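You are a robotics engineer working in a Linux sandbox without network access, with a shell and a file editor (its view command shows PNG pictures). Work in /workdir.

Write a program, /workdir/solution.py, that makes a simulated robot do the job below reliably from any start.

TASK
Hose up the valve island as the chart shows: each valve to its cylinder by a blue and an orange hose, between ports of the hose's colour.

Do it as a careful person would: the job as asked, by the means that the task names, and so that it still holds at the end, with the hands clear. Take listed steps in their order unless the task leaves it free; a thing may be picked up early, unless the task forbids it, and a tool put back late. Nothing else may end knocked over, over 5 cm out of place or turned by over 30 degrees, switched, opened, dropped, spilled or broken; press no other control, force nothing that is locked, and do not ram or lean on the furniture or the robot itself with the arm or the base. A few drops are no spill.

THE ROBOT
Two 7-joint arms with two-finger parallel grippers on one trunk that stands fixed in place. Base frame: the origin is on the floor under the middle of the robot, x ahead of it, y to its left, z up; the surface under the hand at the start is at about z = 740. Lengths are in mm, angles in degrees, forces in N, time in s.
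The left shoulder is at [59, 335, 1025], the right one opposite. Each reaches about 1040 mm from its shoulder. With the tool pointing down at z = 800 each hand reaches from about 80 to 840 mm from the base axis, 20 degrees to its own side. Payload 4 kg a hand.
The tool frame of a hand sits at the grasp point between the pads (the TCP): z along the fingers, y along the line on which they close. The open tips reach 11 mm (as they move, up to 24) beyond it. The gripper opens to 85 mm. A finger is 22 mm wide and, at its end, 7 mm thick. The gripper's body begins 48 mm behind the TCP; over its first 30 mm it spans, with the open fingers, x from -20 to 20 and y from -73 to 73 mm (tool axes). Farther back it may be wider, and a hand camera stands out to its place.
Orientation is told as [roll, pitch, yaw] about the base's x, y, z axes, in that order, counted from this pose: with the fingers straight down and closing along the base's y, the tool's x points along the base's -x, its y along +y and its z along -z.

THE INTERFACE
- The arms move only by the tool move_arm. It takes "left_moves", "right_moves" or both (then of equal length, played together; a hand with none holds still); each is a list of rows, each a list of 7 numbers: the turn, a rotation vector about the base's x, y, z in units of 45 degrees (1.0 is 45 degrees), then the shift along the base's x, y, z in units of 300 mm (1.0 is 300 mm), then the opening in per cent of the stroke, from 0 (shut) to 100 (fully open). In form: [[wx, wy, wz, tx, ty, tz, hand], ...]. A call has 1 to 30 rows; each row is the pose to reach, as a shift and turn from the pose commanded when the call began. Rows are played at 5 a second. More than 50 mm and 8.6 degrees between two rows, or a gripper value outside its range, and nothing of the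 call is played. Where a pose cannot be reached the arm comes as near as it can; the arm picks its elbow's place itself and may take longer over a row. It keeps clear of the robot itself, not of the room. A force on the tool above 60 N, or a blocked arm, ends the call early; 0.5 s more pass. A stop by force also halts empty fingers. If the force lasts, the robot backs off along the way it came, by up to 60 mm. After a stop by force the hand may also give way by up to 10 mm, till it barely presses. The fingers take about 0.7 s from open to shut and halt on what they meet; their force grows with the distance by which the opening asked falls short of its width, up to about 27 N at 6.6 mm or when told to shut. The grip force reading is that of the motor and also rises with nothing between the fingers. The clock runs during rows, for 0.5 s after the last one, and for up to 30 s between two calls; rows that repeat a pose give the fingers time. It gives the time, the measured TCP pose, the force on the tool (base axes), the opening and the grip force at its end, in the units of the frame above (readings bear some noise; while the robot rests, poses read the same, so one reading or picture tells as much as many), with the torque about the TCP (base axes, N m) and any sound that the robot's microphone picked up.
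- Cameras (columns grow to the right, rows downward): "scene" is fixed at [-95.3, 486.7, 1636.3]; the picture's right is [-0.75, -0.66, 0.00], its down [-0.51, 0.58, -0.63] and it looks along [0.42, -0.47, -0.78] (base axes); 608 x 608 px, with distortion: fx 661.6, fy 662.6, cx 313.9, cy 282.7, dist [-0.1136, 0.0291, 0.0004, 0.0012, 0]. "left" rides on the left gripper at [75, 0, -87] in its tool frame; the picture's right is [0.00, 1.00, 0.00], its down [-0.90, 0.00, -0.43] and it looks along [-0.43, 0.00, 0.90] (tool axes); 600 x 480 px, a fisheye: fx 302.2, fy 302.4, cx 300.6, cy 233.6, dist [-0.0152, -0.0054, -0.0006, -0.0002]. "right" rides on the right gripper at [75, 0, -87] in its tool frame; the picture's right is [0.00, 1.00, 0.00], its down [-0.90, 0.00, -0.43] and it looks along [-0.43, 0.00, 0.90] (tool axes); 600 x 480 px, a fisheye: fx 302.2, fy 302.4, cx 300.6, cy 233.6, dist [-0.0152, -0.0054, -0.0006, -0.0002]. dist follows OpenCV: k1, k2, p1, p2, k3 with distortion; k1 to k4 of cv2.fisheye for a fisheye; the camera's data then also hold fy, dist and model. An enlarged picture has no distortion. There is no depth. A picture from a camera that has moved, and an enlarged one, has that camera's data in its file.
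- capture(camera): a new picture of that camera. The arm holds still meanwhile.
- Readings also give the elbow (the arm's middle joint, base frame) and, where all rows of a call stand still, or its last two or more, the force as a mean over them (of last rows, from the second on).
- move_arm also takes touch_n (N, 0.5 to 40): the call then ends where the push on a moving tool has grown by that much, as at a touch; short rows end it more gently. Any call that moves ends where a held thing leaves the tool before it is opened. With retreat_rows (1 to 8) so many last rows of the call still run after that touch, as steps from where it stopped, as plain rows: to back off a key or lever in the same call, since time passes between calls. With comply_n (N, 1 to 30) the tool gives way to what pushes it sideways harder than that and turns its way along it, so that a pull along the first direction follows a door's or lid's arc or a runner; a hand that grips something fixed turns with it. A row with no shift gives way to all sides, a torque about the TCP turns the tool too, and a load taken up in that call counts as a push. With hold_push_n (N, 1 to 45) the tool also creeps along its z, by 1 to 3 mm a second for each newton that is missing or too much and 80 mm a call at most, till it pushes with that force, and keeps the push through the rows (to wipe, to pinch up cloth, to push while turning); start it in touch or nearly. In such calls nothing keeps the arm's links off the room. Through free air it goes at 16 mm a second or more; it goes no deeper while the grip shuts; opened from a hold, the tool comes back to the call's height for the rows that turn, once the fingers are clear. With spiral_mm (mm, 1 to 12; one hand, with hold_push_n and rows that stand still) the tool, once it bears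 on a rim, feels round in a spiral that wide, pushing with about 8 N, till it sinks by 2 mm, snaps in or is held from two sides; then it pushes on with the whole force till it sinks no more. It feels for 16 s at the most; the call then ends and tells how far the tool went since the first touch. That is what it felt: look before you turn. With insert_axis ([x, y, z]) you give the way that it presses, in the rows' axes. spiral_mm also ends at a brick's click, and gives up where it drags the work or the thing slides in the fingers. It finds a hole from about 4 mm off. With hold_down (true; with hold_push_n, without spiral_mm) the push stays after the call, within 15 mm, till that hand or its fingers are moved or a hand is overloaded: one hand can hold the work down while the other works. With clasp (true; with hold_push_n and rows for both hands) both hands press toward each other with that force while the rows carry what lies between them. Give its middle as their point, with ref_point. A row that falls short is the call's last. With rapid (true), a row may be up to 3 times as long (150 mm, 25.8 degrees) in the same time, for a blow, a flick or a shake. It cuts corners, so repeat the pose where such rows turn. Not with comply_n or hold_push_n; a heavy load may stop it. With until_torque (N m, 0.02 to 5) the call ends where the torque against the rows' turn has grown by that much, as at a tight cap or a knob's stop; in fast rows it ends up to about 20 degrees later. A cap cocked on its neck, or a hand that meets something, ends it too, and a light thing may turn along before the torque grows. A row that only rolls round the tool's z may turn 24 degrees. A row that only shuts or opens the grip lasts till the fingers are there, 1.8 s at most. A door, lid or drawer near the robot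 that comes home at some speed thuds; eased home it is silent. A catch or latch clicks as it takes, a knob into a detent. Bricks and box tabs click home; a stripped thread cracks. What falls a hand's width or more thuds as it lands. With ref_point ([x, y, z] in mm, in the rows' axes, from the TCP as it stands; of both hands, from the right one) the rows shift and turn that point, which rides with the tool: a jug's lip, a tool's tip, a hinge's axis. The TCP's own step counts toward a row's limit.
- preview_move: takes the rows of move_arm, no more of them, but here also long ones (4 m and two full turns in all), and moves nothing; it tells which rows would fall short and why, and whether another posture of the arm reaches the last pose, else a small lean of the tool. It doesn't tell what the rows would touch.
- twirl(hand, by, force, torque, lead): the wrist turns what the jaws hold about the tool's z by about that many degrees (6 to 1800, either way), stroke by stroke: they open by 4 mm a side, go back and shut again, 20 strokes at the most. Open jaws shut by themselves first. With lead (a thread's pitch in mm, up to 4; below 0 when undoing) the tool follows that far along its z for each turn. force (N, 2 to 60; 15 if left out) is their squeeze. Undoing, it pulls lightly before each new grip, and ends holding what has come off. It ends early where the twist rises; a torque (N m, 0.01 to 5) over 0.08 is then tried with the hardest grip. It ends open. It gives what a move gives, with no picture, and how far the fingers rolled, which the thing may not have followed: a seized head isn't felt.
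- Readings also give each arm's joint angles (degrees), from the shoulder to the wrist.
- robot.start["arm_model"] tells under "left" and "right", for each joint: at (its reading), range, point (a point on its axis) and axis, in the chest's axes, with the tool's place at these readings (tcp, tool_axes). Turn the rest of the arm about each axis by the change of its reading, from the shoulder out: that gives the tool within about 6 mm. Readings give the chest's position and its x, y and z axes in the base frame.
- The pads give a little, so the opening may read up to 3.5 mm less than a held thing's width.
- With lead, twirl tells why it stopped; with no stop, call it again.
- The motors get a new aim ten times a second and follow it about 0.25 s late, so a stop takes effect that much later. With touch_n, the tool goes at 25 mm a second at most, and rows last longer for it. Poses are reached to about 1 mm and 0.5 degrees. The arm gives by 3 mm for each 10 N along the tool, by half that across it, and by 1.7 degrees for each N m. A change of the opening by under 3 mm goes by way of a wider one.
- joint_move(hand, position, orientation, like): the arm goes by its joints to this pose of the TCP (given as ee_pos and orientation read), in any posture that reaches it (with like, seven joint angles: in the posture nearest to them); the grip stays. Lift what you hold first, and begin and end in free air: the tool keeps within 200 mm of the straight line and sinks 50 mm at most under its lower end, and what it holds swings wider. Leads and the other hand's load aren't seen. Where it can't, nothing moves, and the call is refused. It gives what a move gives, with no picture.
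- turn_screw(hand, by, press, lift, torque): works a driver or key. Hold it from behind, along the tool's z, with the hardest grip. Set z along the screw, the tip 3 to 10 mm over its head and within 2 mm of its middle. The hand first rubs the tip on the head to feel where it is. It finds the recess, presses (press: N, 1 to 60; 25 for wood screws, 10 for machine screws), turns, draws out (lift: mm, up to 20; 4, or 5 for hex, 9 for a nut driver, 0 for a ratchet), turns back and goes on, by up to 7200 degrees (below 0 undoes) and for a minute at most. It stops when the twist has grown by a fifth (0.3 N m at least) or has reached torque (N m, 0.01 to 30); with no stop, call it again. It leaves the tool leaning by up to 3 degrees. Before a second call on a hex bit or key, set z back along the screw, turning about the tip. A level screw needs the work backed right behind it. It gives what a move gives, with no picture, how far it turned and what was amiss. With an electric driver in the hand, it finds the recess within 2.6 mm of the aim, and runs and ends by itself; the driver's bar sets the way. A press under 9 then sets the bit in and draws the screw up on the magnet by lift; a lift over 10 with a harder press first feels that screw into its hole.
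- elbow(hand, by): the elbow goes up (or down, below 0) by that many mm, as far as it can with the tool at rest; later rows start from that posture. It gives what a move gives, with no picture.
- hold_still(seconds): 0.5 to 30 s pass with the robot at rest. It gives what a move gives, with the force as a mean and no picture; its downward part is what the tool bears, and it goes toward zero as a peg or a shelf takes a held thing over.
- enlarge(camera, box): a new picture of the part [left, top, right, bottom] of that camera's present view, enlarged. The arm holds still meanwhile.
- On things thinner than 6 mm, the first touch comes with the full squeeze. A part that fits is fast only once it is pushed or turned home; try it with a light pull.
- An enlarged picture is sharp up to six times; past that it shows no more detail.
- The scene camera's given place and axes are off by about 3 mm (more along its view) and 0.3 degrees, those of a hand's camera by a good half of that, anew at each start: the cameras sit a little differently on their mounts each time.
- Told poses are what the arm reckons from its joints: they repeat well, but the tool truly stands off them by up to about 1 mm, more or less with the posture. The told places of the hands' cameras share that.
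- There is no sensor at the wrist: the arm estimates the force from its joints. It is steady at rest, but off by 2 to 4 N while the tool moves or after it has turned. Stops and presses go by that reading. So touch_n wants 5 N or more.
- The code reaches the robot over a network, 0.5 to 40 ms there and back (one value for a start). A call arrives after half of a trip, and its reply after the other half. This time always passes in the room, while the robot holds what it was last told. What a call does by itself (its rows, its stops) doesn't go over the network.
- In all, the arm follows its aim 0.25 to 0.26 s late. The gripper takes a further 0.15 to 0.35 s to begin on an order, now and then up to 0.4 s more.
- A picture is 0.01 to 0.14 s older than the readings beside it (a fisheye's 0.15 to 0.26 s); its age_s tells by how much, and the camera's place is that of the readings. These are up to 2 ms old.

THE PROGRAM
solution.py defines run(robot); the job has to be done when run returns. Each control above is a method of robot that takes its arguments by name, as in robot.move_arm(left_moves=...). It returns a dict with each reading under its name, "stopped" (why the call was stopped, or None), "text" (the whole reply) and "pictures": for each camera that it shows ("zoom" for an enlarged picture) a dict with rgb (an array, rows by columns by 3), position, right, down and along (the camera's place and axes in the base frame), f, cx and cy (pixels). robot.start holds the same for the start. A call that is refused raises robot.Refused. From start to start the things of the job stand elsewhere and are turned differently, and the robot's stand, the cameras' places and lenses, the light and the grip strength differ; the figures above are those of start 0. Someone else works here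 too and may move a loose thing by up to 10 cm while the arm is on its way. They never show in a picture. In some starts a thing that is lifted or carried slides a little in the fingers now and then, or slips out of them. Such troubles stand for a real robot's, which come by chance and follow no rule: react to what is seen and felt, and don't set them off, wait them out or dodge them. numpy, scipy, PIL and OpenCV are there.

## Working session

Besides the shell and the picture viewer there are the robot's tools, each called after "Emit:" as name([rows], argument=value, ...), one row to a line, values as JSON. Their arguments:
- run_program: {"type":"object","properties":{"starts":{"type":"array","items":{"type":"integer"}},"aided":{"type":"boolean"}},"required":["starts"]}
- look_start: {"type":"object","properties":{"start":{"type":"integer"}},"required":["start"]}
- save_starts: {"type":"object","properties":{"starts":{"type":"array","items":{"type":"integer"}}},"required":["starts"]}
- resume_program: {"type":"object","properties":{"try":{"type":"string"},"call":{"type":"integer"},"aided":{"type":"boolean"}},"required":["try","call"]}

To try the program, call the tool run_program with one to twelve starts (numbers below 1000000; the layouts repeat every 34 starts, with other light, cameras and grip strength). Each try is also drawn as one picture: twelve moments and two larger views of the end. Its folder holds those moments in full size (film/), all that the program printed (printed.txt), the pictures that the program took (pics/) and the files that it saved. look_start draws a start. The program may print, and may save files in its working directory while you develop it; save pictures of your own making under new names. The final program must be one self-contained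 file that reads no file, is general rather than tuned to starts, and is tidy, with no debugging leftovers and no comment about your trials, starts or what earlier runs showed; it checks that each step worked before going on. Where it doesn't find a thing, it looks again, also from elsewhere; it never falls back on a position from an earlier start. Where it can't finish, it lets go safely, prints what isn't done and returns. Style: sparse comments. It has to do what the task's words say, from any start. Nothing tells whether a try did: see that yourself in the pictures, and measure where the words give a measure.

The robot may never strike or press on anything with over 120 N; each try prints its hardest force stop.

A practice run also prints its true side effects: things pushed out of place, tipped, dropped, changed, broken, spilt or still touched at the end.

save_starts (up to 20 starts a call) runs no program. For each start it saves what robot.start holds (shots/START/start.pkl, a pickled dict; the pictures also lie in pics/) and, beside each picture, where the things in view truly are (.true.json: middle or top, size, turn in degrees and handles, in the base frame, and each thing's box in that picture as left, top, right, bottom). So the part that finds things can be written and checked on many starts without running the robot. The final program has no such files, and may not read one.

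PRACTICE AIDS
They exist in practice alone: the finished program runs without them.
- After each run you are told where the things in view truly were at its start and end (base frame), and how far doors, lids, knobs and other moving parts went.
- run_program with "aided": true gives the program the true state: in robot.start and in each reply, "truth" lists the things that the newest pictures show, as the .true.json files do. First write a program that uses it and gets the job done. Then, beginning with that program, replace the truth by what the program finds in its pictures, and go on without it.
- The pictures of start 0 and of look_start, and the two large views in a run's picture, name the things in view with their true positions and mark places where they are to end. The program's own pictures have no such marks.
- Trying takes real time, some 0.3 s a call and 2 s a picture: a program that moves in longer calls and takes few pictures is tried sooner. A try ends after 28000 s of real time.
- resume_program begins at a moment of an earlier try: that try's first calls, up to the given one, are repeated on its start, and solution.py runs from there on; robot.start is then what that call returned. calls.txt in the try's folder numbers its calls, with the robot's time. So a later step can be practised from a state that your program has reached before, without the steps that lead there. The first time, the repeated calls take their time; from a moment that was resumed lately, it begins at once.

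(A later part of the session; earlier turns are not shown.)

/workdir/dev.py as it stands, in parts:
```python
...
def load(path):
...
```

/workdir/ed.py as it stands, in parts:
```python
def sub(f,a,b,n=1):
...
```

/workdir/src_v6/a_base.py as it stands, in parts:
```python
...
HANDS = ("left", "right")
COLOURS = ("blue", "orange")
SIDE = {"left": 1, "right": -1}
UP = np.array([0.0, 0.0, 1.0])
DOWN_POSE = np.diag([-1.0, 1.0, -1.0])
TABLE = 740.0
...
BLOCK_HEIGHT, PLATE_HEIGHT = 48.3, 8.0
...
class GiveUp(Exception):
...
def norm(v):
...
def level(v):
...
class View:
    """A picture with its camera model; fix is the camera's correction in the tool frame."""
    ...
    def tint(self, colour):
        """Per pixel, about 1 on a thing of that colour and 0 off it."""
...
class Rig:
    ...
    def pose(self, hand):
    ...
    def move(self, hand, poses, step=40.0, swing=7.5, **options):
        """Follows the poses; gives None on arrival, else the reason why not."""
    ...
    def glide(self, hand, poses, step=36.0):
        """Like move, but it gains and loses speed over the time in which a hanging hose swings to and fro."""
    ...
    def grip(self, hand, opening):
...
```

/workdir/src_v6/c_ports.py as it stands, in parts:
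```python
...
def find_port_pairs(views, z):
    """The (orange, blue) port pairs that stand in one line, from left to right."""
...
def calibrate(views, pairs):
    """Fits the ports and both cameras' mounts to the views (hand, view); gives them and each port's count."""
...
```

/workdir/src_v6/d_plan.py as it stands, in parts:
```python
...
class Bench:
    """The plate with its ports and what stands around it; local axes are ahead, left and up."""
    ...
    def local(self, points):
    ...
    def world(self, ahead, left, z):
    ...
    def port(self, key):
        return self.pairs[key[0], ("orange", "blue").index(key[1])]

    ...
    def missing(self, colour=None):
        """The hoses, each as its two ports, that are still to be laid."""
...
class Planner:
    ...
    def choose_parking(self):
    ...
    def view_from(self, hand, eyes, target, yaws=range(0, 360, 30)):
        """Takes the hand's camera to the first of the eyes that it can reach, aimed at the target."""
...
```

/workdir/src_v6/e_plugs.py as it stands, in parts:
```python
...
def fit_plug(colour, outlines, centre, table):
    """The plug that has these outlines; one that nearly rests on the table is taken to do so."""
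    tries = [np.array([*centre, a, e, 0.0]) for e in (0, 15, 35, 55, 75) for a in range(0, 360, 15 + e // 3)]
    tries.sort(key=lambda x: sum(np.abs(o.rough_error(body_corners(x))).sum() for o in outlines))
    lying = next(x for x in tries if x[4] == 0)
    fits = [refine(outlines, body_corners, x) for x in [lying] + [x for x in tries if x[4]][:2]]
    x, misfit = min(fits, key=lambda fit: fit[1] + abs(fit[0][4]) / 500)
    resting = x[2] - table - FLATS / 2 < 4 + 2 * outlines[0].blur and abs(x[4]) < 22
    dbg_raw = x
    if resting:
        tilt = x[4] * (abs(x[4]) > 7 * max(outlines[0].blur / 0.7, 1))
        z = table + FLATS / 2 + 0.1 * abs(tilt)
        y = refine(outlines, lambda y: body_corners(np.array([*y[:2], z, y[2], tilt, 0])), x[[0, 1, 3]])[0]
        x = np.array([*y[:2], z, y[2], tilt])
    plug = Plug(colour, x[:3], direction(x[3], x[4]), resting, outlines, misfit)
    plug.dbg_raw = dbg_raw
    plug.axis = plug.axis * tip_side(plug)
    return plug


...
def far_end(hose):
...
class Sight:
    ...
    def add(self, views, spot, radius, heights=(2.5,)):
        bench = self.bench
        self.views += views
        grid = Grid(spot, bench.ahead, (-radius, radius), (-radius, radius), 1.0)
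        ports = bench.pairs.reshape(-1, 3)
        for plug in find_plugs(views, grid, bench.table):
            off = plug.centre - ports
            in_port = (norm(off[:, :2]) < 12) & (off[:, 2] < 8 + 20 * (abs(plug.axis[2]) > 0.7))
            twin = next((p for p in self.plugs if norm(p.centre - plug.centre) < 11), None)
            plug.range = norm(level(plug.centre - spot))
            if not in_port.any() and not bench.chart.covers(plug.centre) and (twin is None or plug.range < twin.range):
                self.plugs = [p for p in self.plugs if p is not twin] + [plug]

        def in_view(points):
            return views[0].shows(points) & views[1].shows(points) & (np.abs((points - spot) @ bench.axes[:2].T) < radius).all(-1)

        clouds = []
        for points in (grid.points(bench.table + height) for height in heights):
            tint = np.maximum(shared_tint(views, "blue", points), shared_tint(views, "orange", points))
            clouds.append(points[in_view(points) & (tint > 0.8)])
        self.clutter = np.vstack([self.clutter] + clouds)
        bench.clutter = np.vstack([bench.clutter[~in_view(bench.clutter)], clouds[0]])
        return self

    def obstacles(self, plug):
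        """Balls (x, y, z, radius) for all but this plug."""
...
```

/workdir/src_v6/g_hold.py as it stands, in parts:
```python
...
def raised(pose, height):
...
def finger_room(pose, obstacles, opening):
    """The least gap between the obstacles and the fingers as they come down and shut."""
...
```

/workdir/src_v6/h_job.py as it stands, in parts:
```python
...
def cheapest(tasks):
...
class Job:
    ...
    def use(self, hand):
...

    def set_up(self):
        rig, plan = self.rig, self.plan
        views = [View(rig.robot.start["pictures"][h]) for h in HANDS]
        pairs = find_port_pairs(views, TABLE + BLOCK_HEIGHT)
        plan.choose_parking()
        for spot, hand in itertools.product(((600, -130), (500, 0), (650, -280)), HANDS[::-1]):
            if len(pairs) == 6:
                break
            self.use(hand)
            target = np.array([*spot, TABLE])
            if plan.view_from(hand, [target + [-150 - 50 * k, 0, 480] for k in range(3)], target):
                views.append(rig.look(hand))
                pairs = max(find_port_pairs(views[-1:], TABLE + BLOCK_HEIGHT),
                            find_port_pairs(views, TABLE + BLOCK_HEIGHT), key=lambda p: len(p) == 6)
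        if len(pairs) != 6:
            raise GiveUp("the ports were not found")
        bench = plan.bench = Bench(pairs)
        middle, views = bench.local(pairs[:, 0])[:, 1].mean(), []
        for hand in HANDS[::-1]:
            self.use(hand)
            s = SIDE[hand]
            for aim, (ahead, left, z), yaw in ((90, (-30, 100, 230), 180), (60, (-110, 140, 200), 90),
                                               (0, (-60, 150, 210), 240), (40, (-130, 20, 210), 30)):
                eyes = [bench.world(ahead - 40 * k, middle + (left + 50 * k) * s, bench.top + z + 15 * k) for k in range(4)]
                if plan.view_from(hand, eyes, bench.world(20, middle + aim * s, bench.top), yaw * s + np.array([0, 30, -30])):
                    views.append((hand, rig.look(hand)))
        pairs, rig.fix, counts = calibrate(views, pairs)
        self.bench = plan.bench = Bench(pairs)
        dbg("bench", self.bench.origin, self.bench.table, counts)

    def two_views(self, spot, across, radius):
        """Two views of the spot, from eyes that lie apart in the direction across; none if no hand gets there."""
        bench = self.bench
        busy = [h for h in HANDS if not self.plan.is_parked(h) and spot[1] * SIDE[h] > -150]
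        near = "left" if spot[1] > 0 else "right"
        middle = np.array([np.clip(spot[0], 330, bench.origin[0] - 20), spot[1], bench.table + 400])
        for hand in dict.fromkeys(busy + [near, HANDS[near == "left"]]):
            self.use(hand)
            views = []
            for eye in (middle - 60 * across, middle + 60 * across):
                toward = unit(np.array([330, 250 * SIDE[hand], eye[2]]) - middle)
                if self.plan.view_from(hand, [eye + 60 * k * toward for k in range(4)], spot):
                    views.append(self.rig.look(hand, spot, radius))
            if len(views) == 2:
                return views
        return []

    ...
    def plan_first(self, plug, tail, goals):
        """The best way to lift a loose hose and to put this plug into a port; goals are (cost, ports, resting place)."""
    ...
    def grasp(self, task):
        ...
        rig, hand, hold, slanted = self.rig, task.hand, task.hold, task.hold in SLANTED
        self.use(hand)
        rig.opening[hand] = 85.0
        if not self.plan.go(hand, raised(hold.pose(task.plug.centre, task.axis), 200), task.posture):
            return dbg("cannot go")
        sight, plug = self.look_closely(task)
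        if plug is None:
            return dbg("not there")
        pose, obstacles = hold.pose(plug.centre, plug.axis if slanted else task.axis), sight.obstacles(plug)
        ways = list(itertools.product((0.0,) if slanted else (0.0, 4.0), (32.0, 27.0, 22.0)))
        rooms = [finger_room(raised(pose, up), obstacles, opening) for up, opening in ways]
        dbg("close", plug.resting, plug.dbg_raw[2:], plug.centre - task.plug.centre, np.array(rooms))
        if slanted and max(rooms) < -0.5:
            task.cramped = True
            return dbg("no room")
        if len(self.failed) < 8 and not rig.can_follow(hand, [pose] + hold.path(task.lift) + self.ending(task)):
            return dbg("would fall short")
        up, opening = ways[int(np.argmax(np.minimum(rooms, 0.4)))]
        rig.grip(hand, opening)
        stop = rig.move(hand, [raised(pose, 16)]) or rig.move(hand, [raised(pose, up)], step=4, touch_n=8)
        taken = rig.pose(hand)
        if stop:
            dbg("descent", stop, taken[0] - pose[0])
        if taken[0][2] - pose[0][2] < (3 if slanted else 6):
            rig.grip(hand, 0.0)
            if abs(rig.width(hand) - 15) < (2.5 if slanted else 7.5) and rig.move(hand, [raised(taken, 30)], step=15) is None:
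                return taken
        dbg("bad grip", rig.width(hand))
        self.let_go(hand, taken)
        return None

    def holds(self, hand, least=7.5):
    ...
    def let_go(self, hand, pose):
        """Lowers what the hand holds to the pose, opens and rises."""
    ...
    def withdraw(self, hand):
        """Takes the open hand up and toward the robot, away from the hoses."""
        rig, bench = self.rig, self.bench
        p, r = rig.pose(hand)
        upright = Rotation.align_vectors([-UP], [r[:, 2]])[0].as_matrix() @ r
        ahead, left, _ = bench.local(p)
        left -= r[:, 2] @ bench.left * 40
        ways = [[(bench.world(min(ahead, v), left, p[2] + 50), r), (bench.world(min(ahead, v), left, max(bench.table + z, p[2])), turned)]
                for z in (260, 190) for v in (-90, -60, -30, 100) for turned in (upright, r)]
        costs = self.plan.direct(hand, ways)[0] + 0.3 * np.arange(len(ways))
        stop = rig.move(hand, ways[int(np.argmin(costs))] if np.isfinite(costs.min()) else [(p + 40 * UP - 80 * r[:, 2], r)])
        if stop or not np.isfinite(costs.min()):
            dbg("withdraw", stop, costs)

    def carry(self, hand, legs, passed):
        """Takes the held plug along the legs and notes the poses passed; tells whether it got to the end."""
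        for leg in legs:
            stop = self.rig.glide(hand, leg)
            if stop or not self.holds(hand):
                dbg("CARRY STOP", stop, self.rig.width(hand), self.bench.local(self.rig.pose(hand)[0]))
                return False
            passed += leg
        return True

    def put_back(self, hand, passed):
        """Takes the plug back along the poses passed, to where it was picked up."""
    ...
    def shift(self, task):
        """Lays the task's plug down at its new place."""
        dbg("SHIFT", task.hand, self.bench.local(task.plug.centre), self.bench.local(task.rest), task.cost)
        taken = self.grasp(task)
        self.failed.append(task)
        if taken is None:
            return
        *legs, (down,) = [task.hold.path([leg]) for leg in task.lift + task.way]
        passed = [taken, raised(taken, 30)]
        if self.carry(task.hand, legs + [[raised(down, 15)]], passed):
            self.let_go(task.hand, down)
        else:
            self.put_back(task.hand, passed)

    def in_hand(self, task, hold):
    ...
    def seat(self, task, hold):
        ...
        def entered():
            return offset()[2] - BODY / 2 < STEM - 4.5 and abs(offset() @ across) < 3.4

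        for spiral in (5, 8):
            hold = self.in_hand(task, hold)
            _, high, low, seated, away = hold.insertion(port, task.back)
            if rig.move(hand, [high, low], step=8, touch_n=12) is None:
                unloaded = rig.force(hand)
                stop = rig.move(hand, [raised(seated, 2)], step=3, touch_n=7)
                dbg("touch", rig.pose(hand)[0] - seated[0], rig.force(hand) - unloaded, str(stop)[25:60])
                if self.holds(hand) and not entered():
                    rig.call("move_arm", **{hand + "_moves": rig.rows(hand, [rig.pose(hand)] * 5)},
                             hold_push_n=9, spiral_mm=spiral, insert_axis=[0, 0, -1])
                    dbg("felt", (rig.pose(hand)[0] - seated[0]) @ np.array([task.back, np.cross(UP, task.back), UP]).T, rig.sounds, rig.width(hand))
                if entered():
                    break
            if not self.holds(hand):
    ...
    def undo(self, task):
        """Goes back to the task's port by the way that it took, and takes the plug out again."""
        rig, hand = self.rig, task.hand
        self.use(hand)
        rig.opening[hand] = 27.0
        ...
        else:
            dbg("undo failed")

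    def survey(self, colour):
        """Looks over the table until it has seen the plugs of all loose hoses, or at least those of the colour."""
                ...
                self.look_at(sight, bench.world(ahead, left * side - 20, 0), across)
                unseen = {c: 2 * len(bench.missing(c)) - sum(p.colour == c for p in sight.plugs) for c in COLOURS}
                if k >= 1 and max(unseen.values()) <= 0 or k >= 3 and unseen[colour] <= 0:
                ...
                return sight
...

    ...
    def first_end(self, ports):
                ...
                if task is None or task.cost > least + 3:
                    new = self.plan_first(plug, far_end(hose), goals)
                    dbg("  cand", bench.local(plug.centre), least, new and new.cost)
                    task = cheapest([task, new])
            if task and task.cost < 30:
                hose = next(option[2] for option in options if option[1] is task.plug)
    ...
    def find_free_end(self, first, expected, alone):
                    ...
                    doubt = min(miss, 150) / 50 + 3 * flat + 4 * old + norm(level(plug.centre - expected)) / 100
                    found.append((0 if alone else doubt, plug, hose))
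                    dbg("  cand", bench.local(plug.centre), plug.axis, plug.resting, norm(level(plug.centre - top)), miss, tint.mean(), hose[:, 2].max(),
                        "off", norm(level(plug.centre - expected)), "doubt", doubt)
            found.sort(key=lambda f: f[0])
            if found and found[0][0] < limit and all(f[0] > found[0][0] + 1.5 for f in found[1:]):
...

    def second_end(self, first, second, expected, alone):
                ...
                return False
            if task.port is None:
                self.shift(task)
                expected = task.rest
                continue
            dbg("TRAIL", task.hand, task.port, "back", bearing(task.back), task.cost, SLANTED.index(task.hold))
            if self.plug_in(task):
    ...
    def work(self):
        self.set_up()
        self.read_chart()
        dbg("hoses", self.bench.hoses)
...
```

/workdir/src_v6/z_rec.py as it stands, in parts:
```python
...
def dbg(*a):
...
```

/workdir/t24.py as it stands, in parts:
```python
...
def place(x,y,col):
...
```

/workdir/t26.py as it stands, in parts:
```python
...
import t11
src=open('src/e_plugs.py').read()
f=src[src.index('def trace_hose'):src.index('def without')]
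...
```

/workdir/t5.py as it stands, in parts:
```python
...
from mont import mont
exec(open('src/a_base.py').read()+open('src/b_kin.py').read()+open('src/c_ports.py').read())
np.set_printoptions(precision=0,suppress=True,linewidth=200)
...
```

```bash
cd /workdir && cat src/c_ports.py src/f_chart.py; cat build.sh ed.py
```

```text
class Grid:
    """A level raster in which rows run against ahead and columns against left."""

    def __init__(self, origin, ahead, ahead_span, left_span, size):
        self.origin, self.ahead, self.left = level(origin), ahead, np.cross(UP, ahead)
        self.top, self.edge, self.size = ahead_span[1], left_span[1], size
        self.shape = (int(np.ptp(ahead_span) / size), int(np.ptp(left_span) / size))

    def point(self, rows, columns, z):
        a = self.top - np.asarray(rows, float)[..., None] * self.size
        b = self.edge - np.asarray(columns, float)[..., None] * self.size
        return self.origin + a * self.ahead + b * self.left + z * UP

    def points(self, z):
        return self.point(*np.indices(self.shape), z)


def peaks(score, least, apart):
    top = (score == ndimage.maximum_filter(score, apart)) & (score > least)
    found = []
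    for at in sorted(np.argwhere(top), key=lambda at: -score[tuple(at)]):
        if all(norm(at - other) > apart / 2 for other in found):
            found.append(at)
    return found


def find_rings(view, colour, z):
    """Middles of the coloured rings that the view shows at height z."""
    grid = Grid(np.zeros(3), heading(0), (300, 900), (-750, 450), 1.0)
    tint = view.sample(view.tint(colour), grid.points(z))
    r = np.hypot(*np.mgrid[-15:16, -15:16])
    zones = (r > RING_INNER + 0.5) & (r < RING_OUTER - 0.5), r < RING_INNER - 2, (r > RING_OUTER + 2) & (r < 15)
    ring, hole, outside = (cv2.filter2D(tint, -1, (zone / zone.sum()).astype(np.float32)) for zone in zones)
    score = np.minimum(ring - hole, ring - 2 * outside)
    return [grid.point(*at, z) for at in peaks(score, 0.15, 21)]


def ring_middle(view, colour, guess):
    """Middle of the ring near guess, or None unless all of the ring shows."""
    angles = np.radians(np.arange(0, 360, 10))
    spokes = np.stack([np.cos(angles), np.sin(angles), 0 * angles], -1)
    radii = np.arange(2.5, 14.5, 0.25)
    for _ in range(5):
        points = guess + spokes[:, None] * radii[:, None]
        tint = view.sample(view.tint(colour), points)
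        height = tint.max(1)
        if height.min() < 0.3 or not view.shows(points).all():
            return None
        weight = np.clip(tint - 0.35 * height[:, None], 0, None)
        radius = weight @ radii / weight.sum(1)
        shift = 2 * (radius[:, None] * spokes).mean(0)
        guess = guess + shift
    if radius.std() > 0.6 or abs(radius.mean() - (RING_INNER + RING_OUTER) / 2) > 1.3:
        return None
    return guess


def shows_empty(view, colour, port):
    middle = ring_middle(view, colour, port)
    hole = np.array([r * heading(a) for r in (1.5, 3.5) for a in range(0, 360, 30)])
    return middle is not None and view.sample(view.tint(colour), middle + hole).max() < 0.4


def find_port_pairs(views, z):
    """The (orange, blue) port pairs that stand in one line, from left to right."""
    rings = {}
    for colour in COLOURS:
        groups = []
        for p in (p for view in views for p in find_rings(view, colour, z)):
            group = next((g for g in groups if norm(g[0] - p) < 15), None)
            groups.append([p]) if group is None else group.append(p)
        rings[colour] = [np.mean(g, 0) for g in groups]
    pairs = np.array([(o, b) for o in rings["orange"] for b in rings["blue"]
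                      if abs(norm(b - o) - ROW_GAP) < 5]).reshape(-1, 2, 3)
    best = pairs[:0]
    for a, b in itertools.combinations(pairs, 2):
        ahead = unit(np.cross(a[0] - b[0], UP))
        ahead *= np.sign(ahead @ (a[1] - a[0]))
        line = pairs[(np.abs((pairs[:, 0] - a[0]) @ ahead) < 6) & (unit(pairs[:, 1] - pairs[:, 0]) @ ahead > 0.97)]
        best = max(best, line, key=len)
    return best[np.argsort(-best[:, 0, 1])]


def calibrate(views, pairs):
    """Fits the ports and both cameras' mounts to the views (hand, view); gives them and each port's count."""
    ports = pairs.reshape(-1, 3).copy()
    n = len(ports)
    fix = np.zeros((2, 6))
    for _ in range(3):
        seen = []
        for hand, view in views:
            fixed = View(view.picture, view.tool, fix[HANDS.index(hand)])
            middles = [ring_middle(fixed, ("orange", "blue")[i % 2], p) for i, p in enumerate(ports)]
            index = [i for i, m in enumerate(middles) if m is not None]
            seen.append((index, fixed.pixel(np.reshape([middles[i] for i in index], (-1, 3)))))

        def unpack(x):
            return np.column_stack([x[:2 * n].reshape(n, 2), np.full(n, x[2 * n])]), x[2 * n + 1:].reshape(-1, 6)

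        def misfit(x):
            places, shifts = unpack(x)
            sizes = [(norm(places[1::2] - places[::2]).mean() - ROW_GAP) / 0.01, (places[0, 2] - TABLE - BLOCK_HEIGHT) / 0.6]
            out = [sizes, (shifts[:2] / [1.5, 1.5, 1.5, 0.2, 0.2, 0.2]).ravel(),
                   (shifts[2:] / [0.4, 0.4, 0.4, 0.06, 0.06, 0.06]).ravel(), (places - ports).ravel() / 30]
            for k, ((hand, view), (index, pixels)) in enumerate(zip(views, seen)):
                moved = View(view.picture, view.tool, shifts[HANDS.index(hand)] + shifts[2 + k])
                out.append((moved.pixel(places[index]) - pixels).ravel() / 0.25)
            return np.concatenate(out)

        guess = np.concatenate([ports[:, :2].ravel(), ports[:1, 2], fix.ravel(), np.zeros(6 * len(views))])
        guess = least_squares(misfit, guess, method="lm").x
        fit = least_squares(misfit, guess, loss="soft_l1", f_scale=2.0, x_scale="jac", max_nfev=15)
        ports, shifts = unpack(fit.x)
        fix = shifts[:2]
    counts = np.bincount([i for index, _ in seen for i in index], minlength=n)
    dbg("calibration", np.std(fit.fun[-2 * counts.sum():]) * 0.25, shifts[2:, :3].std(0), counts)
    return ports.reshape(-1, 2, 3), dict(zip(HANDS, fix)), counts


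class Sheet:
    """An upright or leaning plane, through these points."""

    def __init__(self, points, ahead):
        self.middle = points.mean(0)
        normal = np.linalg.svd(points - self.middle)[2][2]
        self.normal = normal * np.sign(normal @ ahead)
        self.right = unit(np.cross(self.normal, UP))
        self.down = np.cross(self.normal, self.right)

    def raster(self, middle, width, height, size):
        x, y = (np.arange(-length / 2, length / 2, size) for length in (width, height))
        return middle + x[:, None] * self.right + y[:, None, None] * self.down

    def covers(self, point):
        return abs((point - self.middle) @ self.normal) < 15 and norm(point - self.middle) < 130


def line_ends(view, colour, bench):
    """Lines of sight to the left and right ends of the coloured lines behind the plate, from the top down."""
    corners = np.array([bench.world(150 + h / 2, u, bench.table + h) for h in (0, 300) for u in (-100, 100)])
    sheet = Sheet(corners, bench.ahead)
    points = sheet.raster(sheet.middle, 1000, 440, 1.0)
    lines = ndimage.label((view.sample(view.tint(colour), points) > 0.45) & view.shows(points))[0]
    ends = []
    for k, box in enumerate(ndimage.find_objects(lines), 1):
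        spots = points[box][lines[box] == k]
        along = spots @ sheet.right
        if np.ptp(along) > 60 and len(spots) < 25 * np.ptp(along):
            ends.append([spots[np.abs(along - end) < 10].mean(0) for end in (along.min(), along.max())])
    return unit(np.reshape(sorted(ends, key=lambda pair: -pair[0][2]), (-1, 2, 3)) - view.origin)


def chart_lines(views, colour, bench):
    """The ends of the lines of one colour that both views show above the table."""
    lines = []
    for a, b in itertools.product(*(line_ends(view, colour, bench) for view in views)):
        (left, left_gap), (right, right_gap) = (crossing(views, *rays) for rays in zip(a, b))
        if max(left_gap, right_gap) < 4 and min(left[2], right[2]) > bench.table + 25:
            lines.append((left, right))
    return np.reshape(lines, (-1, 2, 3))


def boxed_text(view, sheet, end, way):
    """The print in the box that lies beyond the end of a line; None if there is none."""
    grey = view.sample(view.rgb, sheet.raster(end + 80 * way * sheet.right, 200, 110, 0.5)).mean(-1)
    grey = grey / ndimage.gaussian_filter(ndimage.grey_closing(ndimage.gaussian_filter(grey, 2), 25) + 1, 5)
    for least in np.arange(0.7, 0.96, 0.03):
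        fields = ndimage.label(grey > least)[0]
        near = fields[100:120, 120:280].ravel()
        box = ndimage.binary_fill_holes(fields == np.bincount(near, near > 0).argmax())
        ink = ndimage.binary_erosion(box, iterations=4) & (grey < 0.65)
        if box.sum() == box[1:-1, 1:-1].sum() and ink.sum() > 200:
            return cropped(ink)
    return None


def cropped(ink):
    return ink[ndimage.find_objects(ink.astype(int))[0]]


def last_word(text):
    columns = np.flatnonzero(text.any(0))
    return cropped(text[:, columns[np.diff(columns).argmax() + 1]:])


def port_labels(views, bench):
    """For each pair of ports, the label in front of it as each of the views shows it."""
    labels = []
    for i, (port, _) in enumerate(bench.pairs):
        half = 17 if i in bench.valves else 34
        points = Grid(port, bench.ahead, (-38, -10), (-half, half), 0.4).points(bench.top)
        labels.append([view.sample(view.rgb, points).mean(-1, dtype=np.float32) for view in views if view.shows(points).all()])
    return labels


def likeness(text, labels):
    """How well the text, at any size, matches the print in one of these pictures of a label."""
    best = 0.0
    for label, height in itertools.product(labels, np.arange(14, 42, 0.5)):
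        width = height * text.shape[1] / text.shape[0]
        word = cv2.resize(text.astype(np.float32), (int(width) + 1, round(height)), interpolation=cv2.INTER_AREA)
        word = cv2.GaussianBlur(1 - np.pad(word, 3), (0, 0), 1.0)
        if np.less(word.shape, label.shape).all():
            best = max(best, cv2.matchTemplate(label, word, cv2.TM_CCOEFF_NORMED).max())
    return best


def linked_ports(view, sheet, lines, labels, valves):
    """For each line, the two pairs of ports whose labels match the boxes at its ends; None if in doubt."""
    scores = np.zeros((len(lines), 2, len(labels)))
    for i, side in np.ndindex(len(lines), 2):
        text = boxed_text(view, sheet, lines[i, side], 2 * side - 1)
        if text is not None:
            scores[i, side] = [likeness(last_word(text) if k in valves else text, seen) for k, seen in enumerate(labels)]
    dbg("chart", (100 * scores.reshape(-1, len(labels))).astype(int).tolist())
    links, ranked = scores.argmax(-1), np.sort(scores)
    complete = len(np.unique(links)) == len(labels) and (np.isin(links, valves).sum(1) == 1).all()
    return links.tolist() if complete and (ranked[..., -1] > np.maximum(ranked[..., -2] + 0.08, 0.7)).all() else None
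cat src/[a-y]_*.py src/z_rec.py > solution.py && python3 -m py_compile solution.py && wc -l solution.py
def sub(f,a,b,n=1):
    s=open('src/'+f).read(); assert s.count(a)>=1,(f,a); assert n!=1 or s.count(a)==1,(f,a,s.count(a)); open('src/'+f,'w').write(s.replace(a,b))
```

```bash
cd /workdir && cat t11.py dev.py | head -70; grep -h "calibration" runs/02[01]*/dbg.txt runs/018*/dbg.txt | sed 's/.*\] \[/[/' | sort | head -40
```

```text
from dev import *; import time
exec(code()); np.set_printoptions(precision=2,suppress=True,linewidth=200)
def calib(run):
    f=f'tmp/cal_{run}.pkl'
    L=loadlog(run)
    if not os.path.exists(f):
        V=logviews(L,View); cal=[(h,v) for i,h,v in V if v.fisheye][:8]
        import re; org=np.array(re.search(r'bench \[(.*?)\]',open('runs/'+run+'/dbg.txt').read())[1].split(),float); pairs=np.array([[org+[v,u,788.3] for v in (0,40)] for u in (185,38,0,-38,-140,-235)])
        pickle.dump(calibrate(cal,pairs)[:2],open(f,'wb'))
    P,fix=pickle.load(open(f,'rb'))
    return L,Bench(P),{i:v for i,h,v in logviews(L,View,fix)}
if __name__=='__main__':
  L,b,V=calib('008_start12')
  c=np.array([378,-45.2,747.])
  for CORNERS in (15.4,16.2):
    O=[Outline(V[i],'blue',c) for i in (30,32)]
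    for roll in (0,30): print(CORNERS,roll,refine(O,[*c,-89,0,roll]))
    for o in O: print('  single',refine([o],[*c,-89,0,30]))
  ims=[]
  for i in (37,40):
    v=V[i]; p,r=v.tool; H=Hold(); cen=p+r@H.centre; ax=r@H.axis; bk=r@H.back
    print('cam in hold frame',(v.origin-cen)@ax,(v.origin-cen)@bk,(v.origin-cen)@r[:,1])
    s,y=np.meshgrid(np.arange(32,-28,-.07),np.arange(-14,14,.07),indexing='ij')
    im=np.ascontiguousarray(v.sample(v.rgb,cen+s[...,None]*ax+y[...,None]*r[:,1]-3*bk)[...,::-1])
    for k in range(-25,31,5): cv2.putText(im,str(k),(0,int((32-k)/.07)),0,.5,(0,255,255)); cv2.line(im,(0,int((32-k)/.07)),(60,int((32-k)/.07)),(0,255,255))
    ims.append(im)
  for i in (30,32):
    v=V[i]; ax=heading(-89)
    im=np.ascontiguousarray(v.sample(v.rgb,c+s[...,None]*ax+y[...,None]*np.cross(ax,UP))[...,::-1])
    for k in range(-25,31,5): cv2.putText(im,str(k),(0,int((32-k)/.07)),0,.5,(0,255,255)); cv2.line(im,(0,int((32-k)/.07)),(60,int((32-k)/.07)),(0,255,255))
    ims.append(im)
  from mont import mont; mont(ims,4,'tmp/a.png',1)
import numpy as np, cv2, json, glob, os, pickle
def load(path):
    path=path.replace('.png','')
    d=json.load(open(path+'.json'))
    for k in ('position','right','down','along'): d[k]=np.array(d[k],float)
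    d['rgb']=cv2.imread(path+'.png')[:,:,::-1].copy()
    return d
def save(path,rgb): cv2.imwrite(path,rgb[:,:,::-1] if rgb.ndim==3 else rgb)
def loadlog(run,pics=True):
    d=sorted(glob.glob(f'runs/{run}'))[0]
    L=json.load(open(d+'/log.json'))
    files=sorted((f for f in glob.glob(d+'/pics/*.png') if not os.path.basename(f).startswith('000')),key=lambda f:int(os.path.basename(f).split('_')[0]))
    k=0
    for i,(n,kw,r) in enumerate(L):
        if isinstance(r,dict):
            for c,p in r['pictures'].items():
                if i==0: f=d+f'/pics/000_{c}.png'
                else: f=files[k]; k+=1
                assert f.endswith(c+'.png'),(f,c)
                p['file']=f
                if pics: p['rgb']=cv2.imread(f)[:,:,::-1].copy()
    return L
SRC=['a_base','b_kin','c_ports','d_plan','e_plugs','f_chart','g_hold','h_job']
def code(): return ''.join(open(f'src/{n}.py').read() for n in SRC if os.path.exists(f'src/{n}.py'))
def dbg(*a): print(*a)
def logviews(L,View,fix=None):
    from scipy.spatial.transform import Rotation
    now=dict(L[0][2]); out=[]
    for i,(n,kw,r) in enumerate(L):
        if i==0 or not isinstance(r,dict): continue
        now.update(r)
        if n in('capture','enlarge') and kw['camera']!='scene':
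            h=kw['camera']; tool=(np.array(now[h+'_ee_pos']),Rotation.from_euler('xyz',now[h+'_orientation'],degrees=True).as_matrix()@np.diag([-1,1,-1.]))
            S=L[0][2]; p0=np.array(S[h+'_ee_pos']); r0=Rotation.from_euler('xyz',S[h+'_orientation'],degrees=True).as_matrix()@np.diag([-1,1,-1.]); f=S['pictures'][h]
            pic=dict(list(r['pictures'].values())[0]); pic.update({k:tool[1]@r0.T@f[k] for k in('right','down','along')}); pic['position']=tool[0]+tool[1]@r0.T@(f['position']-p0)
            out.append((i,h,View(pic,tool,fix and fix[h])))
    return out
[2 4 6 8 8 8 8 8 6 8 3 5]
[2 5 7 8 8 8 8 8 6 7 3 5]
[2 5 7 8 8 8 8 8 6 8 5 5]
[2 5 7 8 8 8 8 8 6 8 6 5]
[2 5 8 8 8 8 8 8 6 8 5 5]
[3 4 7 8 8 8 8 8 7 8 4 6]
[3 4 8 8 8 8 8 8 6 7 4 6]
[3 4 8 8 8 8 8 8 6 8 1 5]
[3 4 8 8 8 8 8 8 7 8 4 4]
[3 4 8 8 8 8 8 8 7 8 4 6]
[3 4 8 8 8 8 8 8 7 8 5 5]
[3 4 8 8 8 8 8 8 7 8 5 6]
[3 5 7 8 8 8 8 8 6 7 5 4]
[3 5 7 8 8 8 8 8 6 8 3 5]
[3 5 7 8 8 8 8 8 6 8 4 5]
[3 5 7 8 8 8 8 8 6 8 5 5]
[3 5 7 8 8 8 8 8 6 8 5 5]
[3 5 7 8 8 8 8 8 6 8 5 5]
[3 5 7 8 8 8 8 8 7 8 2 6]
[3 5 8 8 8 8 8 8 6 8 5 5]
[3 5 8 8 8 8 8 8 7 8 3 6]
[4 2 8 8 8 8 8 8 7 8 3 4]
[4 3 8 8 8 8 8 8 7 8 5 3]
[4 4 7 8 8 8 8 8 7 7 5 5]
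[4 4 8 8 8 8 8 8 7 8 5 4]
[4 4 8 8 8 8 8 8 7 8 5 4]
[4 4 8 8 8 8 8 8 7 8 5 5]
[4 4 8 8 8 8 8 8 7 8 6 4]
[4 5 7 8 8 8 8 8 7 8 6 6]
[4 5 8 8 8 8 8 8 6 7 5 6]
[4 5 8 8 8 8 8 8 6 7 5 6]
[4 5 8 8 8 8 8 8 7 8 5 4]
[5 5 7 8 8 8 8 8 7 7 4 6]
[5 5 7 8 8 8 8 8 7 7 7 6]
[5 5 8 8 8 8 8 8 7 7 4 4]
[5 6 7 8 8 8 8 8 7 8 5 6]
```

```bash
cd /workdir && python3 - <<'E'
from ed import sub
import re
# ---- behaviour
sub('h_job.py','''        pose, obstacles = hold.pose(plug.centre, plug.axis if slanted else task.axis), sight.obstacles(plug)
        ways = list(itertools.product((0.0,) if slanted else (0.0, 4.0), (32.0, 27.0, 22.0)))
        rooms = [finger_room(raised(pose, up), obstacles, opening) for up, opening in ways]
''','''        pose, obstacles = hold.pose(plug.centre, plug.axis if slanted else task.axis), sight.obstacles(plug)
        shifts = [np.zeros(3)] + ([] if slanted else [7 * task.axis, -7 * task.axis, 3 * UP])
        ways = [((pose[0] + shift, pose[1]), opening) for shift in shifts for opening in (32.0, 27.0, 22.0)]
        rooms = [finger_room(goal, obstacles, opening) for goal, opening in ways]
''')
sub('h_job.py','''        up, opening = ways[int(np.argmax(np.minimum(rooms, 0.4)))]
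        rig.grip(hand, opening)
        stop = rig.move(hand, [raised(pose, 16)]) or rig.move(hand, [raised(pose, up)], step=4, touch_n=8)
        taken = rig.pose(hand)
        if stop:
            dbg("descent", stop, taken[0] - pose[0])
''','''        goal, opening = ways[int(np.argmax(np.minimum(rooms, 0.4)))]
        rig.grip(hand, opening)
        if rig.move(hand, [raised(goal, 16)]) is None:
            rig.move(hand, [goal], step=4, touch_n=8)
        taken = rig.pose(hand)
''')
sub('h_job.py','''        """Lays the task's plug down at its new place."""
''','''        """Lays the task's plug down at its new place; tells whether it did."""
''')
sub('h_job.py','''        if taken is None:
            return
        *legs''','''        if taken is None:
            return False
        *legs''')
sub('h_job.py','''        if self.carry(task.hand, legs + [[raised(down, 15)]], passed):
            self.let_go(task.hand, down)
        else:
            self.put_back(task.hand, passed)
''','''        if not self.carry(task.hand, legs + [[raised(down, 15)]], passed):
            self.put_back(task.hand, passed)
            return False
        self.let_go(task.hand, down)
        return True
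''')
sub('h_job.py','''            if task.port is None:
                self.shift(task)
                expected = task.rest
                continue
''','''            if task.port is None:
                expected = task.rest if self.shift(task) else plug.centre
                continue
''')
sub('h_job.py','found.append((0 if alone else doubt, plug, hose))','found.append((doubt - 20 * alone, plug, hose))')
sub('h_job.py','''unseen = {c: 2 * len(bench.missing(c)) - sum(p.colour == c for p in sight.plugs) for c in COLOURS}''',
 '''unseen = {c: 2 * len(bench.missing(c)) - sum(p.colour == c and p.resting for p in sight.plugs) for c in COLOURS}''')
sub('e_plugs.py','''        ports = bench.pairs.reshape(-1, 3)
        for plug''','''        ports = bench.pairs.reshape(-1, 3)
        filled = np.array([key in bench.filled for key in itertools.product(range(len(bench.pairs)), PAIR)])
        for plug''')
sub('e_plugs.py','''(off[:, 2] < 8 + 20 * (abs(plug.axis[2]) > 0.7))''','''(off[:, 2] < 8 + 20 * (filled | (abs(plug.axis[2]) > 0.7)))''')
sub('a_base.py','''COLOURS = ("blue", "orange")
''','''COLOURS = ("blue", "orange")
PAIR = ("orange", "blue")
''')
sub('d_plan.py','("orange", "blue").index(key[1])','PAIR.index(key[1])')
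sub('c_ports.py','("orange", "blue")[i % 2]','PAIR[i % 2]')
s=open('src/h_job.py').read()
a=s.index('    def set_up(self):'); b=s.index('    def two_views(')
s=s[:a]+'''    def find_ports(self):
        rig, plan = self.rig, self.plan
        views = [View(rig.robot.start["pictures"][h]) for h in HANDS]
        pairs = find_port_pairs(views, TABLE + BLOCK_HEIGHT)
        for spot, hand in itertools.product(((600, -130), (500, 0), (650, -280)), HANDS[::-1]):
            if len(pairs) == 6:
                break
            self.use(hand)
            target = np.array([*spot, TABLE])
            if plan.view_from(hand, [target + [-150 - 50 * k, 0, 480] for k in range(3)], target):
                views.append(rig.look(hand))
                pairs = max(find_port_pairs(views[-1:], TABLE + BLOCK_HEIGHT),
                            find_port_pairs(views, TABLE + BLOCK_HEIGHT), key=lambda p: len(p) == 6)
        if len(pairs) != 6:
            raise GiveUp("the ports were not found")
        plan.bench = Bench(pairs)

    def measure_ports(self):
        """Looks at the ports from several sides, to place them and the hands' cameras exactly."""
        rough, views = self.plan.bench, []
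        middle = rough.local(rough.pairs[:, 0])[:, 1].mean()

        def look(hand, eye, target, yaw):
            self.use(hand)
            nearer = np.array([-40, 50 * SIDE[hand], 15]) @ rough.axes
            if self.plan.view_from(hand, [eye + k * nearer for k in range(4)], target, yaw + np.array([0, 30, -30])):
                views.append((hand, self.rig.look(hand)))

        for hand, s in (("right", -1), ("left", 1)):
            for aim, (ahead, left, z), yaw in ((90, (-30, 100, 230), 180), (60, (-110, 140, 200), 90),
                                               (0, (-60, 150, 210), 240), (40, (-130, 20, 210), 30)):
                look(hand, rough.world(ahead, middle + left * s, rough.top + z), rough.world(20, middle + aim * s, rough.top), yaw * s)
        pairs, fix, counts = calibrate(views, rough.pairs)
        for yaw in (180, 120, 240):
            if counts.min() < 3:
                port = pairs.reshape(-1, 3)[counts.argmin()]
                look("left" if port[1] > -50 else "right", port + 210 * UP - 60 * rough.ahead, port, yaw)
                pairs, fix, counts = calibrate(views, rough.pairs)
        if not counts.all():
            raise GiveUp("a port could not be seen clearly")
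        self.rig.fix = fix
        self.bench = self.plan.bench = Bench(pairs)

'''+s[b:]
s=s.replace('''        self.set_up()
''','''        self.plan.choose_parking()
        self.find_ports()
        self.measure_ports()
''')
open('src/h_job.py','w').write(s)

# ---- strip the debugging
sub('h_job.py','''                stop = rig.move(hand, [raised(seated, 2)], step=3, touch_n=7)''','''                rig.move(hand, [raised(seated, 2)], step=3, touch_n=7)''')
sub('h_job.py','''        stop = rig.move(hand, ways[int(np.argmin(costs))] if np.isfinite(costs.min()) else [(p + 40 * UP - 80 * r[:, 2], r)])
        if stop or not np.isfinite(costs.min()):
            dbg("withdraw", stop, costs)
''','''        rig.move(hand, ways[int(np.argmin(costs))] if np.isfinite(costs.min()) else [(p + 40 * UP - 80 * r[:, 2], r)])
''')
sub('h_job.py','''            stop = self.rig.glide(hand, leg)
            if stop or not self.holds(hand):
''','''            if self.rig.glide(hand, leg) or not self.holds(hand):
''')
sub('h_job.py','''        else:
            dbg("undo failed")
''','')
sub('h_job.py','''                    dbg("  cand", bench.local(plug.centre), plug.axis, plug.resting, norm(level(plug.centre - top)), miss, tint.mean(), hose[:, 2].max(),
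                        "off", norm(level(plug.centre - expected)), "doubt", doubt)
''','')
sub('h_job.py','''                    new = self.plan_first(plug, far_end(hose), goals)
                    dbg("  cand", bench.local(plug.centre), least, new and new.cost)
                    task = cheapest([task, new])
''','''                    task = cheapest([task, self.plan_first(plug, far_end(hose), goals)])
''')
sub('e_plugs.py','    dbg_raw = x\n','')
sub('e_plugs.py','    plug.dbg_raw = dbg_raw\n','')
import glob
for f in glob.glob('src/[a-y]_*.py'):
    s=open(f).read()
    s=re.sub(r'return dbg\(.*\)','return None',s)
    s=re.sub(r'(?m)^\s*(dbg|observe)\(.*\)\n','',s)
    open(f,'w').write(s)
E
grep -n "dbg\|observe" src/[a-y]_*.py; git diff --no-index --stat src_v6 src | tail -3; diff src_v6/h_job.py src/h_job.py | grep -c .; cat src/h_job.py | sed -n 190,420p
```

```text
182
        """Places for the free plug of a hose that sits in the first port, and the costs of taking it on to the second."""
        bench, anchor, side = self.bench, self.bench.port(first), self.bench.side(first, second)
        if (first, second) not in self.known_landings:
            angles, filled = np.arange(-66, 67, 6), bench.filled
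            ways = np.array([turn(UP, -side * a) @ -bench.ahead for a in angles])
            places, costs = level(anchor) + TETHER * ways, np.full(len(ways), 15.0)
            bench.filled = filled | {first}
            offside = (np.maximum(np.abs(bench.local(places)[:, 0] + 178) - 30, 0) / 15) ** 2
            for i in np.flatnonzero(offside < 20):
                # The hose draws a plug that is let go a little back, and its twist turns it.
                centre = places[i] - 12 * ways[i] + (bench.table + FLATS / 2) * UP
                task = self.plan_second(Plug(first[1], centre, turn(UP, 20 * side) @ ways[i]), first, second)
                costs[i] = min(task.cost if task else np.inf, 15.0)
            bench.filled = filled
            self.known_landings[first, second] = places, ndimage.gaussian_filter1d(costs, 0.8) + offside + ((90 - angles) / 90) ** 2, angles
        return self.known_landings[first, second]

    def plan_shift(self, plug, pivot, places, costs):
        """The best way to lay the plug down at one of the places, with its hose toward the pivot."""
        bench, here = self.bench, level(plug.centre)
        costs = costs + norm(places - here) / 150 + 5 * (norm(places - here) < 30)
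        axis, height = unit(level(plug.axis) + 1e-3 * bench.left), max(bench.table + 85, plug.centre[2] + 45)
        ways = []
        for i in best_apart(costs, places, 5, 35):
            middle, end = (here + places[i]) / 2, unit(level(places[i] - pivot))
            middle += min(-130 - bench.local(middle)[0], 0) * bench.ahead
            ways.append((costs[i], places[i], [[(middle + height * UP, unit(axis + end)), (places[i] + (bench.table + 85) * UP, end)],
                                               [(places[i] + (bench.table + FLATS / 2 + 0.5) * UP, end)]]))
        return cheapest(self.best([Task(cost=cost, hold=hold, plug=plug, axis=axis, lift=[[(here + height * UP, axis)]], way=way,
                                        port=None, lean=0, rest=rest) for cost, rest, way in ways]) for hold in UPRIGHT)

    def look_closely(self, task):
        """From over the plug, two views across it; gives the sight and the plug as it lies now."""
        rig, plug, views, slanted = self.rig, task.plug, [], task.hold in SLANTED
        p, r = raised(task.hold.pose(plug.centre, task.axis), 90 if slanted else 130)
        for shift in (-28, 28):
            if rig.move(task.hand, [(p + shift * r[:, 1], r)]):
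                return None, None
            views.append(rig.look(task.hand, plug.centre, 65))
        sight = Sight(self.bench).add(views, plug.centre, 62, (2.5, 14.0) if slanted else (2.5,))
        same = [q for q in sight.plugs if q.colour == plug.colour and norm(q.centre - plug.centre) < 15]
        return sight, next((q for q in same if not slanted or q.axis @ plug.axis > 0.9), None)

    def grasp(self, task):
        """Shuts the fingers on the task's plug and lifts it; gives the pose in which it was taken, or None."""
        rig, hand, hold, slanted = self.rig, task.hand, task.hold, task.hold in SLANTED
        self.use(hand)
        rig.opening[hand] = 85.0
        if not self.plan.go(hand, raised(hold.pose(task.plug.centre, task.axis), 200), task.posture):
            return None
        sight, plug = self.look_closely(task)
        if plug is None:
            return None
        pose, obstacles = hold.pose(plug.centre, plug.axis if slanted else task.axis), sight.obstacles(plug)
        shifts = [np.zeros(3)] + ([] if slanted else [7 * task.axis, -7 * task.axis, 3 * UP])
        ways = [((pose[0] + shift, pose[1]), opening) for shift in shifts for opening in (32.0, 27.0, 22.0)]
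        rooms = [finger_room(goal, obstacles, opening) for goal, opening in ways]
        if slanted and max(rooms) < -0.5:
            task.cramped = True
            return None
        if len(self.failed) < 8 and not rig.can_follow(hand, [pose] + hold.path(task.lift) + self.ending(task)):
            return None
        goal, opening = ways[int(np.argmax(np.minimum(rooms, 0.4)))]
        rig.grip(hand, opening)
        if rig.move(hand, [raised(goal, 16)]) is None:
            rig.move(hand, [goal], step=4, touch_n=8)
        taken = rig.pose(hand)
        if taken[0][2] - pose[0][2] < (3 if slanted else 6):
            rig.grip(hand, 0.0)
            if abs(rig.width(hand) - 15) < (2.5 if slanted else 7.5) and rig.move(hand, [raised(taken, 30)], step=15) is None:
                return taken
        self.let_go(hand, taken)
        return None

    def holds(self, hand, least=7.5):
        return self.rig.opening[hand] == 0 and self.rig.width(hand) > least

    def let_go(self, hand, pose):
        """Lowers what the hand holds to the pose, opens and rises."""
        rig = self.rig
        if self.holds(hand, PINCHED):
            rig.move(hand, [raised(pose, 1)], step=10, touch_n=8)
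        rig.grip(hand, 27.0)
        if rig.pose(hand)[0][2] < self.bench.top:
            rig.move(hand, [raised(rig.pose(hand), 60)])
        self.withdraw(hand)

    def withdraw(self, hand):
        """Takes the open hand up and toward the robot, away from the hoses."""
        rig, bench = self.rig, self.bench
        p, r = rig.pose(hand)
        upright = Rotation.align_vectors([-UP], [r[:, 2]])[0].as_matrix() @ r
        ahead, left, _ = bench.local(p)
        left -= r[:, 2] @ bench.left * 40
        ways = [[(bench.world(min(ahead, v), left, p[2] + 50), r), (bench.world(min(ahead, v), left, max(bench.table + z, p[2])), turned)]
                for z in (260, 190) for v in (-90, -60, -30, 100) for turned in (upright, r)]
        costs = self.plan.direct(hand, ways)[0] + 0.3 * np.arange(len(ways))
        rig.move(hand, ways[int(np.argmin(costs))] if np.isfinite(costs.min()) else [(p + 40 * UP - 80 * r[:, 2], r)])

    def carry(self, hand, legs, passed):
        """Takes the held plug along the legs and notes the poses passed; tells whether it got to the end."""
        for leg in legs:
            if self.rig.glide(hand, leg) or not self.holds(hand):
                return False
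            passed += leg
        return True

    def put_back(self, hand, passed):
        """Takes the plug back along the poses passed, to where it was picked up."""
        if self.holds(hand, PINCHED):
            self.rig.move(hand, passed[:0:-1], step=25, swing=6)
        self.let_go(hand, passed[0])

    def shift(self, task):
        """Lays the task's plug down at its new place; tells whether it did."""
        taken = self.grasp(task)
        self.failed.append(task)
        if taken is None:
            return False
        *legs, (down,) = [task.hold.path([leg]) for leg in task.lift + task.way]
        passed = [taken, raised(taken, 30)]
        if not self.carry(task.hand, legs + [[raised(down, 15)]], passed):
            self.put_back(task.hand, passed)
            return False
        self.let_go(task.hand, down)
        return True

    def in_hand(self, task, hold):
        """The hold as the hand's camera shows it; the given one where the picture is unclear."""
        (p, r), planned = self.rig.pose(task.hand), task.hold
        centre, axes = p + r @ planned.centre, planned.axes @ r.T
        outline = Outline(self.rig.look(task.hand, centre + 12 * axes[0], 42), task.plug.colour, centre)
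        if not outline.found:
            return hold
        x = [*(axes @ (outline.middle - centre)), 0, 0, CORNERS]
        x, misfit = refine([outline], lambda x: centre + held_marks(np.insert(x, 4, 0)) @ axes, x)
        # The camera looks along the plug's back, so that it tells little about a shift in that direction.
        seen = Hold(planned.centre + [x[0], x[1], 0.4 * np.clip(x[2] - 2, -2, 1)] @ planned.axes, planned.axis, planned.back)
        return seen if misfit < 0.3 and (hold is planned or norm(seen.centre - hold.centre) > 2) else hold

    def press_home(self, task, middle, unloaded):
        """Lets go of a plug that is in its port and presses on its shoulders with the fingertips."""
        rig, hand = self.rig, task.hand
        tips, top = Hold(CORNER, task.hold.axis, task.hold.back), level(middle) + (self.bench.top + BODY) * UP - task.back
        over = tips.pose(top + 9 * UP, -UP, task.back)
        rig.grip(hand, 27.0)
        rig.move(hand, [over], step=10)
        rig.grip(hand, 9.5)
        rig.bear_down(hand, over[1], unloaded, 24.0, 0.0)
        rig.move(hand, [raised(rig.pose(hand), 6)])

    def seat(self, task, hold):
        """From over the task's port, puts the held plug in and lets go of it; tells whether it snapped in."""
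        rig, hand, across, misses = self.rig, task.hand, np.cross(UP, task.back), self.misses[task.hand]
        # A hand tends to find the ports as far to one side as it has found them so far.
        bias = sum(misses) / (len(misses) + 0.5)
        port = self.bench.port(task.port) + bias * across
        rig.sounds = ""
        if rig.width(hand) < task.width - 1:
            # A plug that rolls from its corners onto its flats also moves toward the palm.
            hold = Hold(hold.centre + 2 * hold.back, hold.axis, hold.back)

        def offset():
            return rig.pose(hand)[0] + rig.pose(hand)[1] @ hold.centre - port

        def entered():
            return offset()[2] - BODY / 2 < STEM - 4.5 and abs(offset() @ across) < 3.4

        for spiral in (5, 8):
            hold = self.in_hand(task, hold)
            _, high, low, seated, away = hold.insertion(port, task.back)
            if rig.move(hand, [high, low], step=8, touch_n=12) is None:
                unloaded = rig.force(hand)
                rig.move(hand, [raised(seated, 2)], step=3, touch_n=7)
                if self.holds(hand) and not entered():
                    rig.call("move_arm", **{hand + "_moves": rig.rows(hand, [rig.pose(hand)] * 5)},
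                             hold_push_n=9, spiral_mm=spiral, insert_axis=[0, 0, -1])
                if entered():
                    break
            if not self.holds(hand):
                return False
            rig.move(hand, [raised(rig.pose(hand), high[0][2] - rig.pose(hand)[0][2])], step=8)
        else:
            return False
        if self.holds(hand):
            rig.bear_down(hand, seated[1], unloaded, 18.0, 3.0)
        if "snap" in rig.sounds:
            misses.append(np.clip(bias + offset() @ across, -3, 3))
        else:
            self.press_home(task, port, unloaded)
        if "snap" not in rig.sounds:
            return False
        self.bench.filled.add(task.port)
        self.seated[task.port] = task
        rig.grip(hand, 27.0)
        rig.move(hand, [raised(away, rig.pose(hand)[0][2] - seated[0][2])], step=15)
        self.withdraw(hand)
        return True

    def take_out(self, task):
        """From near the task's port, takes the plug that is in it back to where it was picked up."""
        rig, hand = self.rig, task.hand
        _, high, _, seated, away = task.hold.insertion(self.bench.port(task.port), task.back)
        if not self.holds(hand, PINCHED):
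            rig.grip(hand, 27.0)
            rig.move(hand, [away], step=15)
            rig.move(hand, [raised(seated, 2)], step=10, touch_n=15)
            rig.grip(hand, 0.0)
            rig.move(hand, [high], step=8)
        self.bench.filled.discard(task.port)
        self.put_back(hand, task.passed)

    def plug_in(self, task):
        """Does the task; tells whether the plug then sits in its port."""
        hand, taken = task.hand, self.grasp(task)
        self.failed.append(task)
        if taken is None:
            return False
        task.passed, task.width, hold = [taken, raised(taken, 30)], self.rig.width(hand), self.in_hand(task, task.hold)
        legs = [hold.path([leg]) for leg in task.lift + task.way] + [hold.insertion(self.bench.port(task.port), task.back)[:2]]
        if not self.carry(hand, legs, task.passed):
            self.put_back(hand, task.passed)
            return False
        if not self.seat(task, hold):
            self.take_out(task)
            return False
        self.failed.pop()
        return True

    def undo(self, task):
        """Goes back to the task's port by the way that it took, and takes the plug out again."""bash: git: command not found
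```

```bash
cd /workdir && python3 - <<'E'
import glob,json,collections
C=collections.Counter()
for d in sorted(glob.glob('runs/01[5-9]*')+glob.glob('runs/02*')):
    try: L=json.load(open(d+'/log.json'))
    except Exception: continue
    txt=open(d+'/dbg.txt').read() if glob.glob(d+'/dbg.txt') else ''
    for i,(n,kw,r) in enumerate(L):
        if isinstance(r,dict) and r.get('heard'):
            h=str(r['heard']); C[h[:60]]+=1
            if 'snap' not in h:
                near=[l[:60] for l in txt.split('\n') if l.startswith('[') and l[1:].split()[0].isdigit() and i-2<=int(l[1:].split()[0])<=i+1]
                if not any('take out' in l for l in near): print(d,i,h,near[:3])
print(C)
E
```

```text
runs/015_start46 243 thud ['[241 539s] in hand [ 0.5 -0.6  2.9  0.7  1.  15.2] 0.27 15.6', '[243 543s] CARRY STOP stopped in row 4 (right hand): the hel']
runs/018_start47 325 thud ['[323 640s] in hand [ 0.3 -0.2  2.4  1.6 -1.5 15.4] 0.12 15.6', '[325 648s] CARRY STOP stopped in row 23 (left hand): the hel']
runs/018_start51 471 thud ['[470 971s] in hand [-0.1 -0.8  0.4 -1.5  1.3 16.5] 0.28 15.6', '[471 974s] CARRY STOP stopped in row 13 (left hand): the hel']
runs/020_start76 348 thud ['[346 783s] in hand [ 0.4 -0.3  0.9  0.4 -0.  15.3] 0.18 15.6', '[348 791s] CARRY STOP stopped in row 20 (right hand): the he']
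Counter({'snap': 462, 'pop': 18, 'thud': 4})
```

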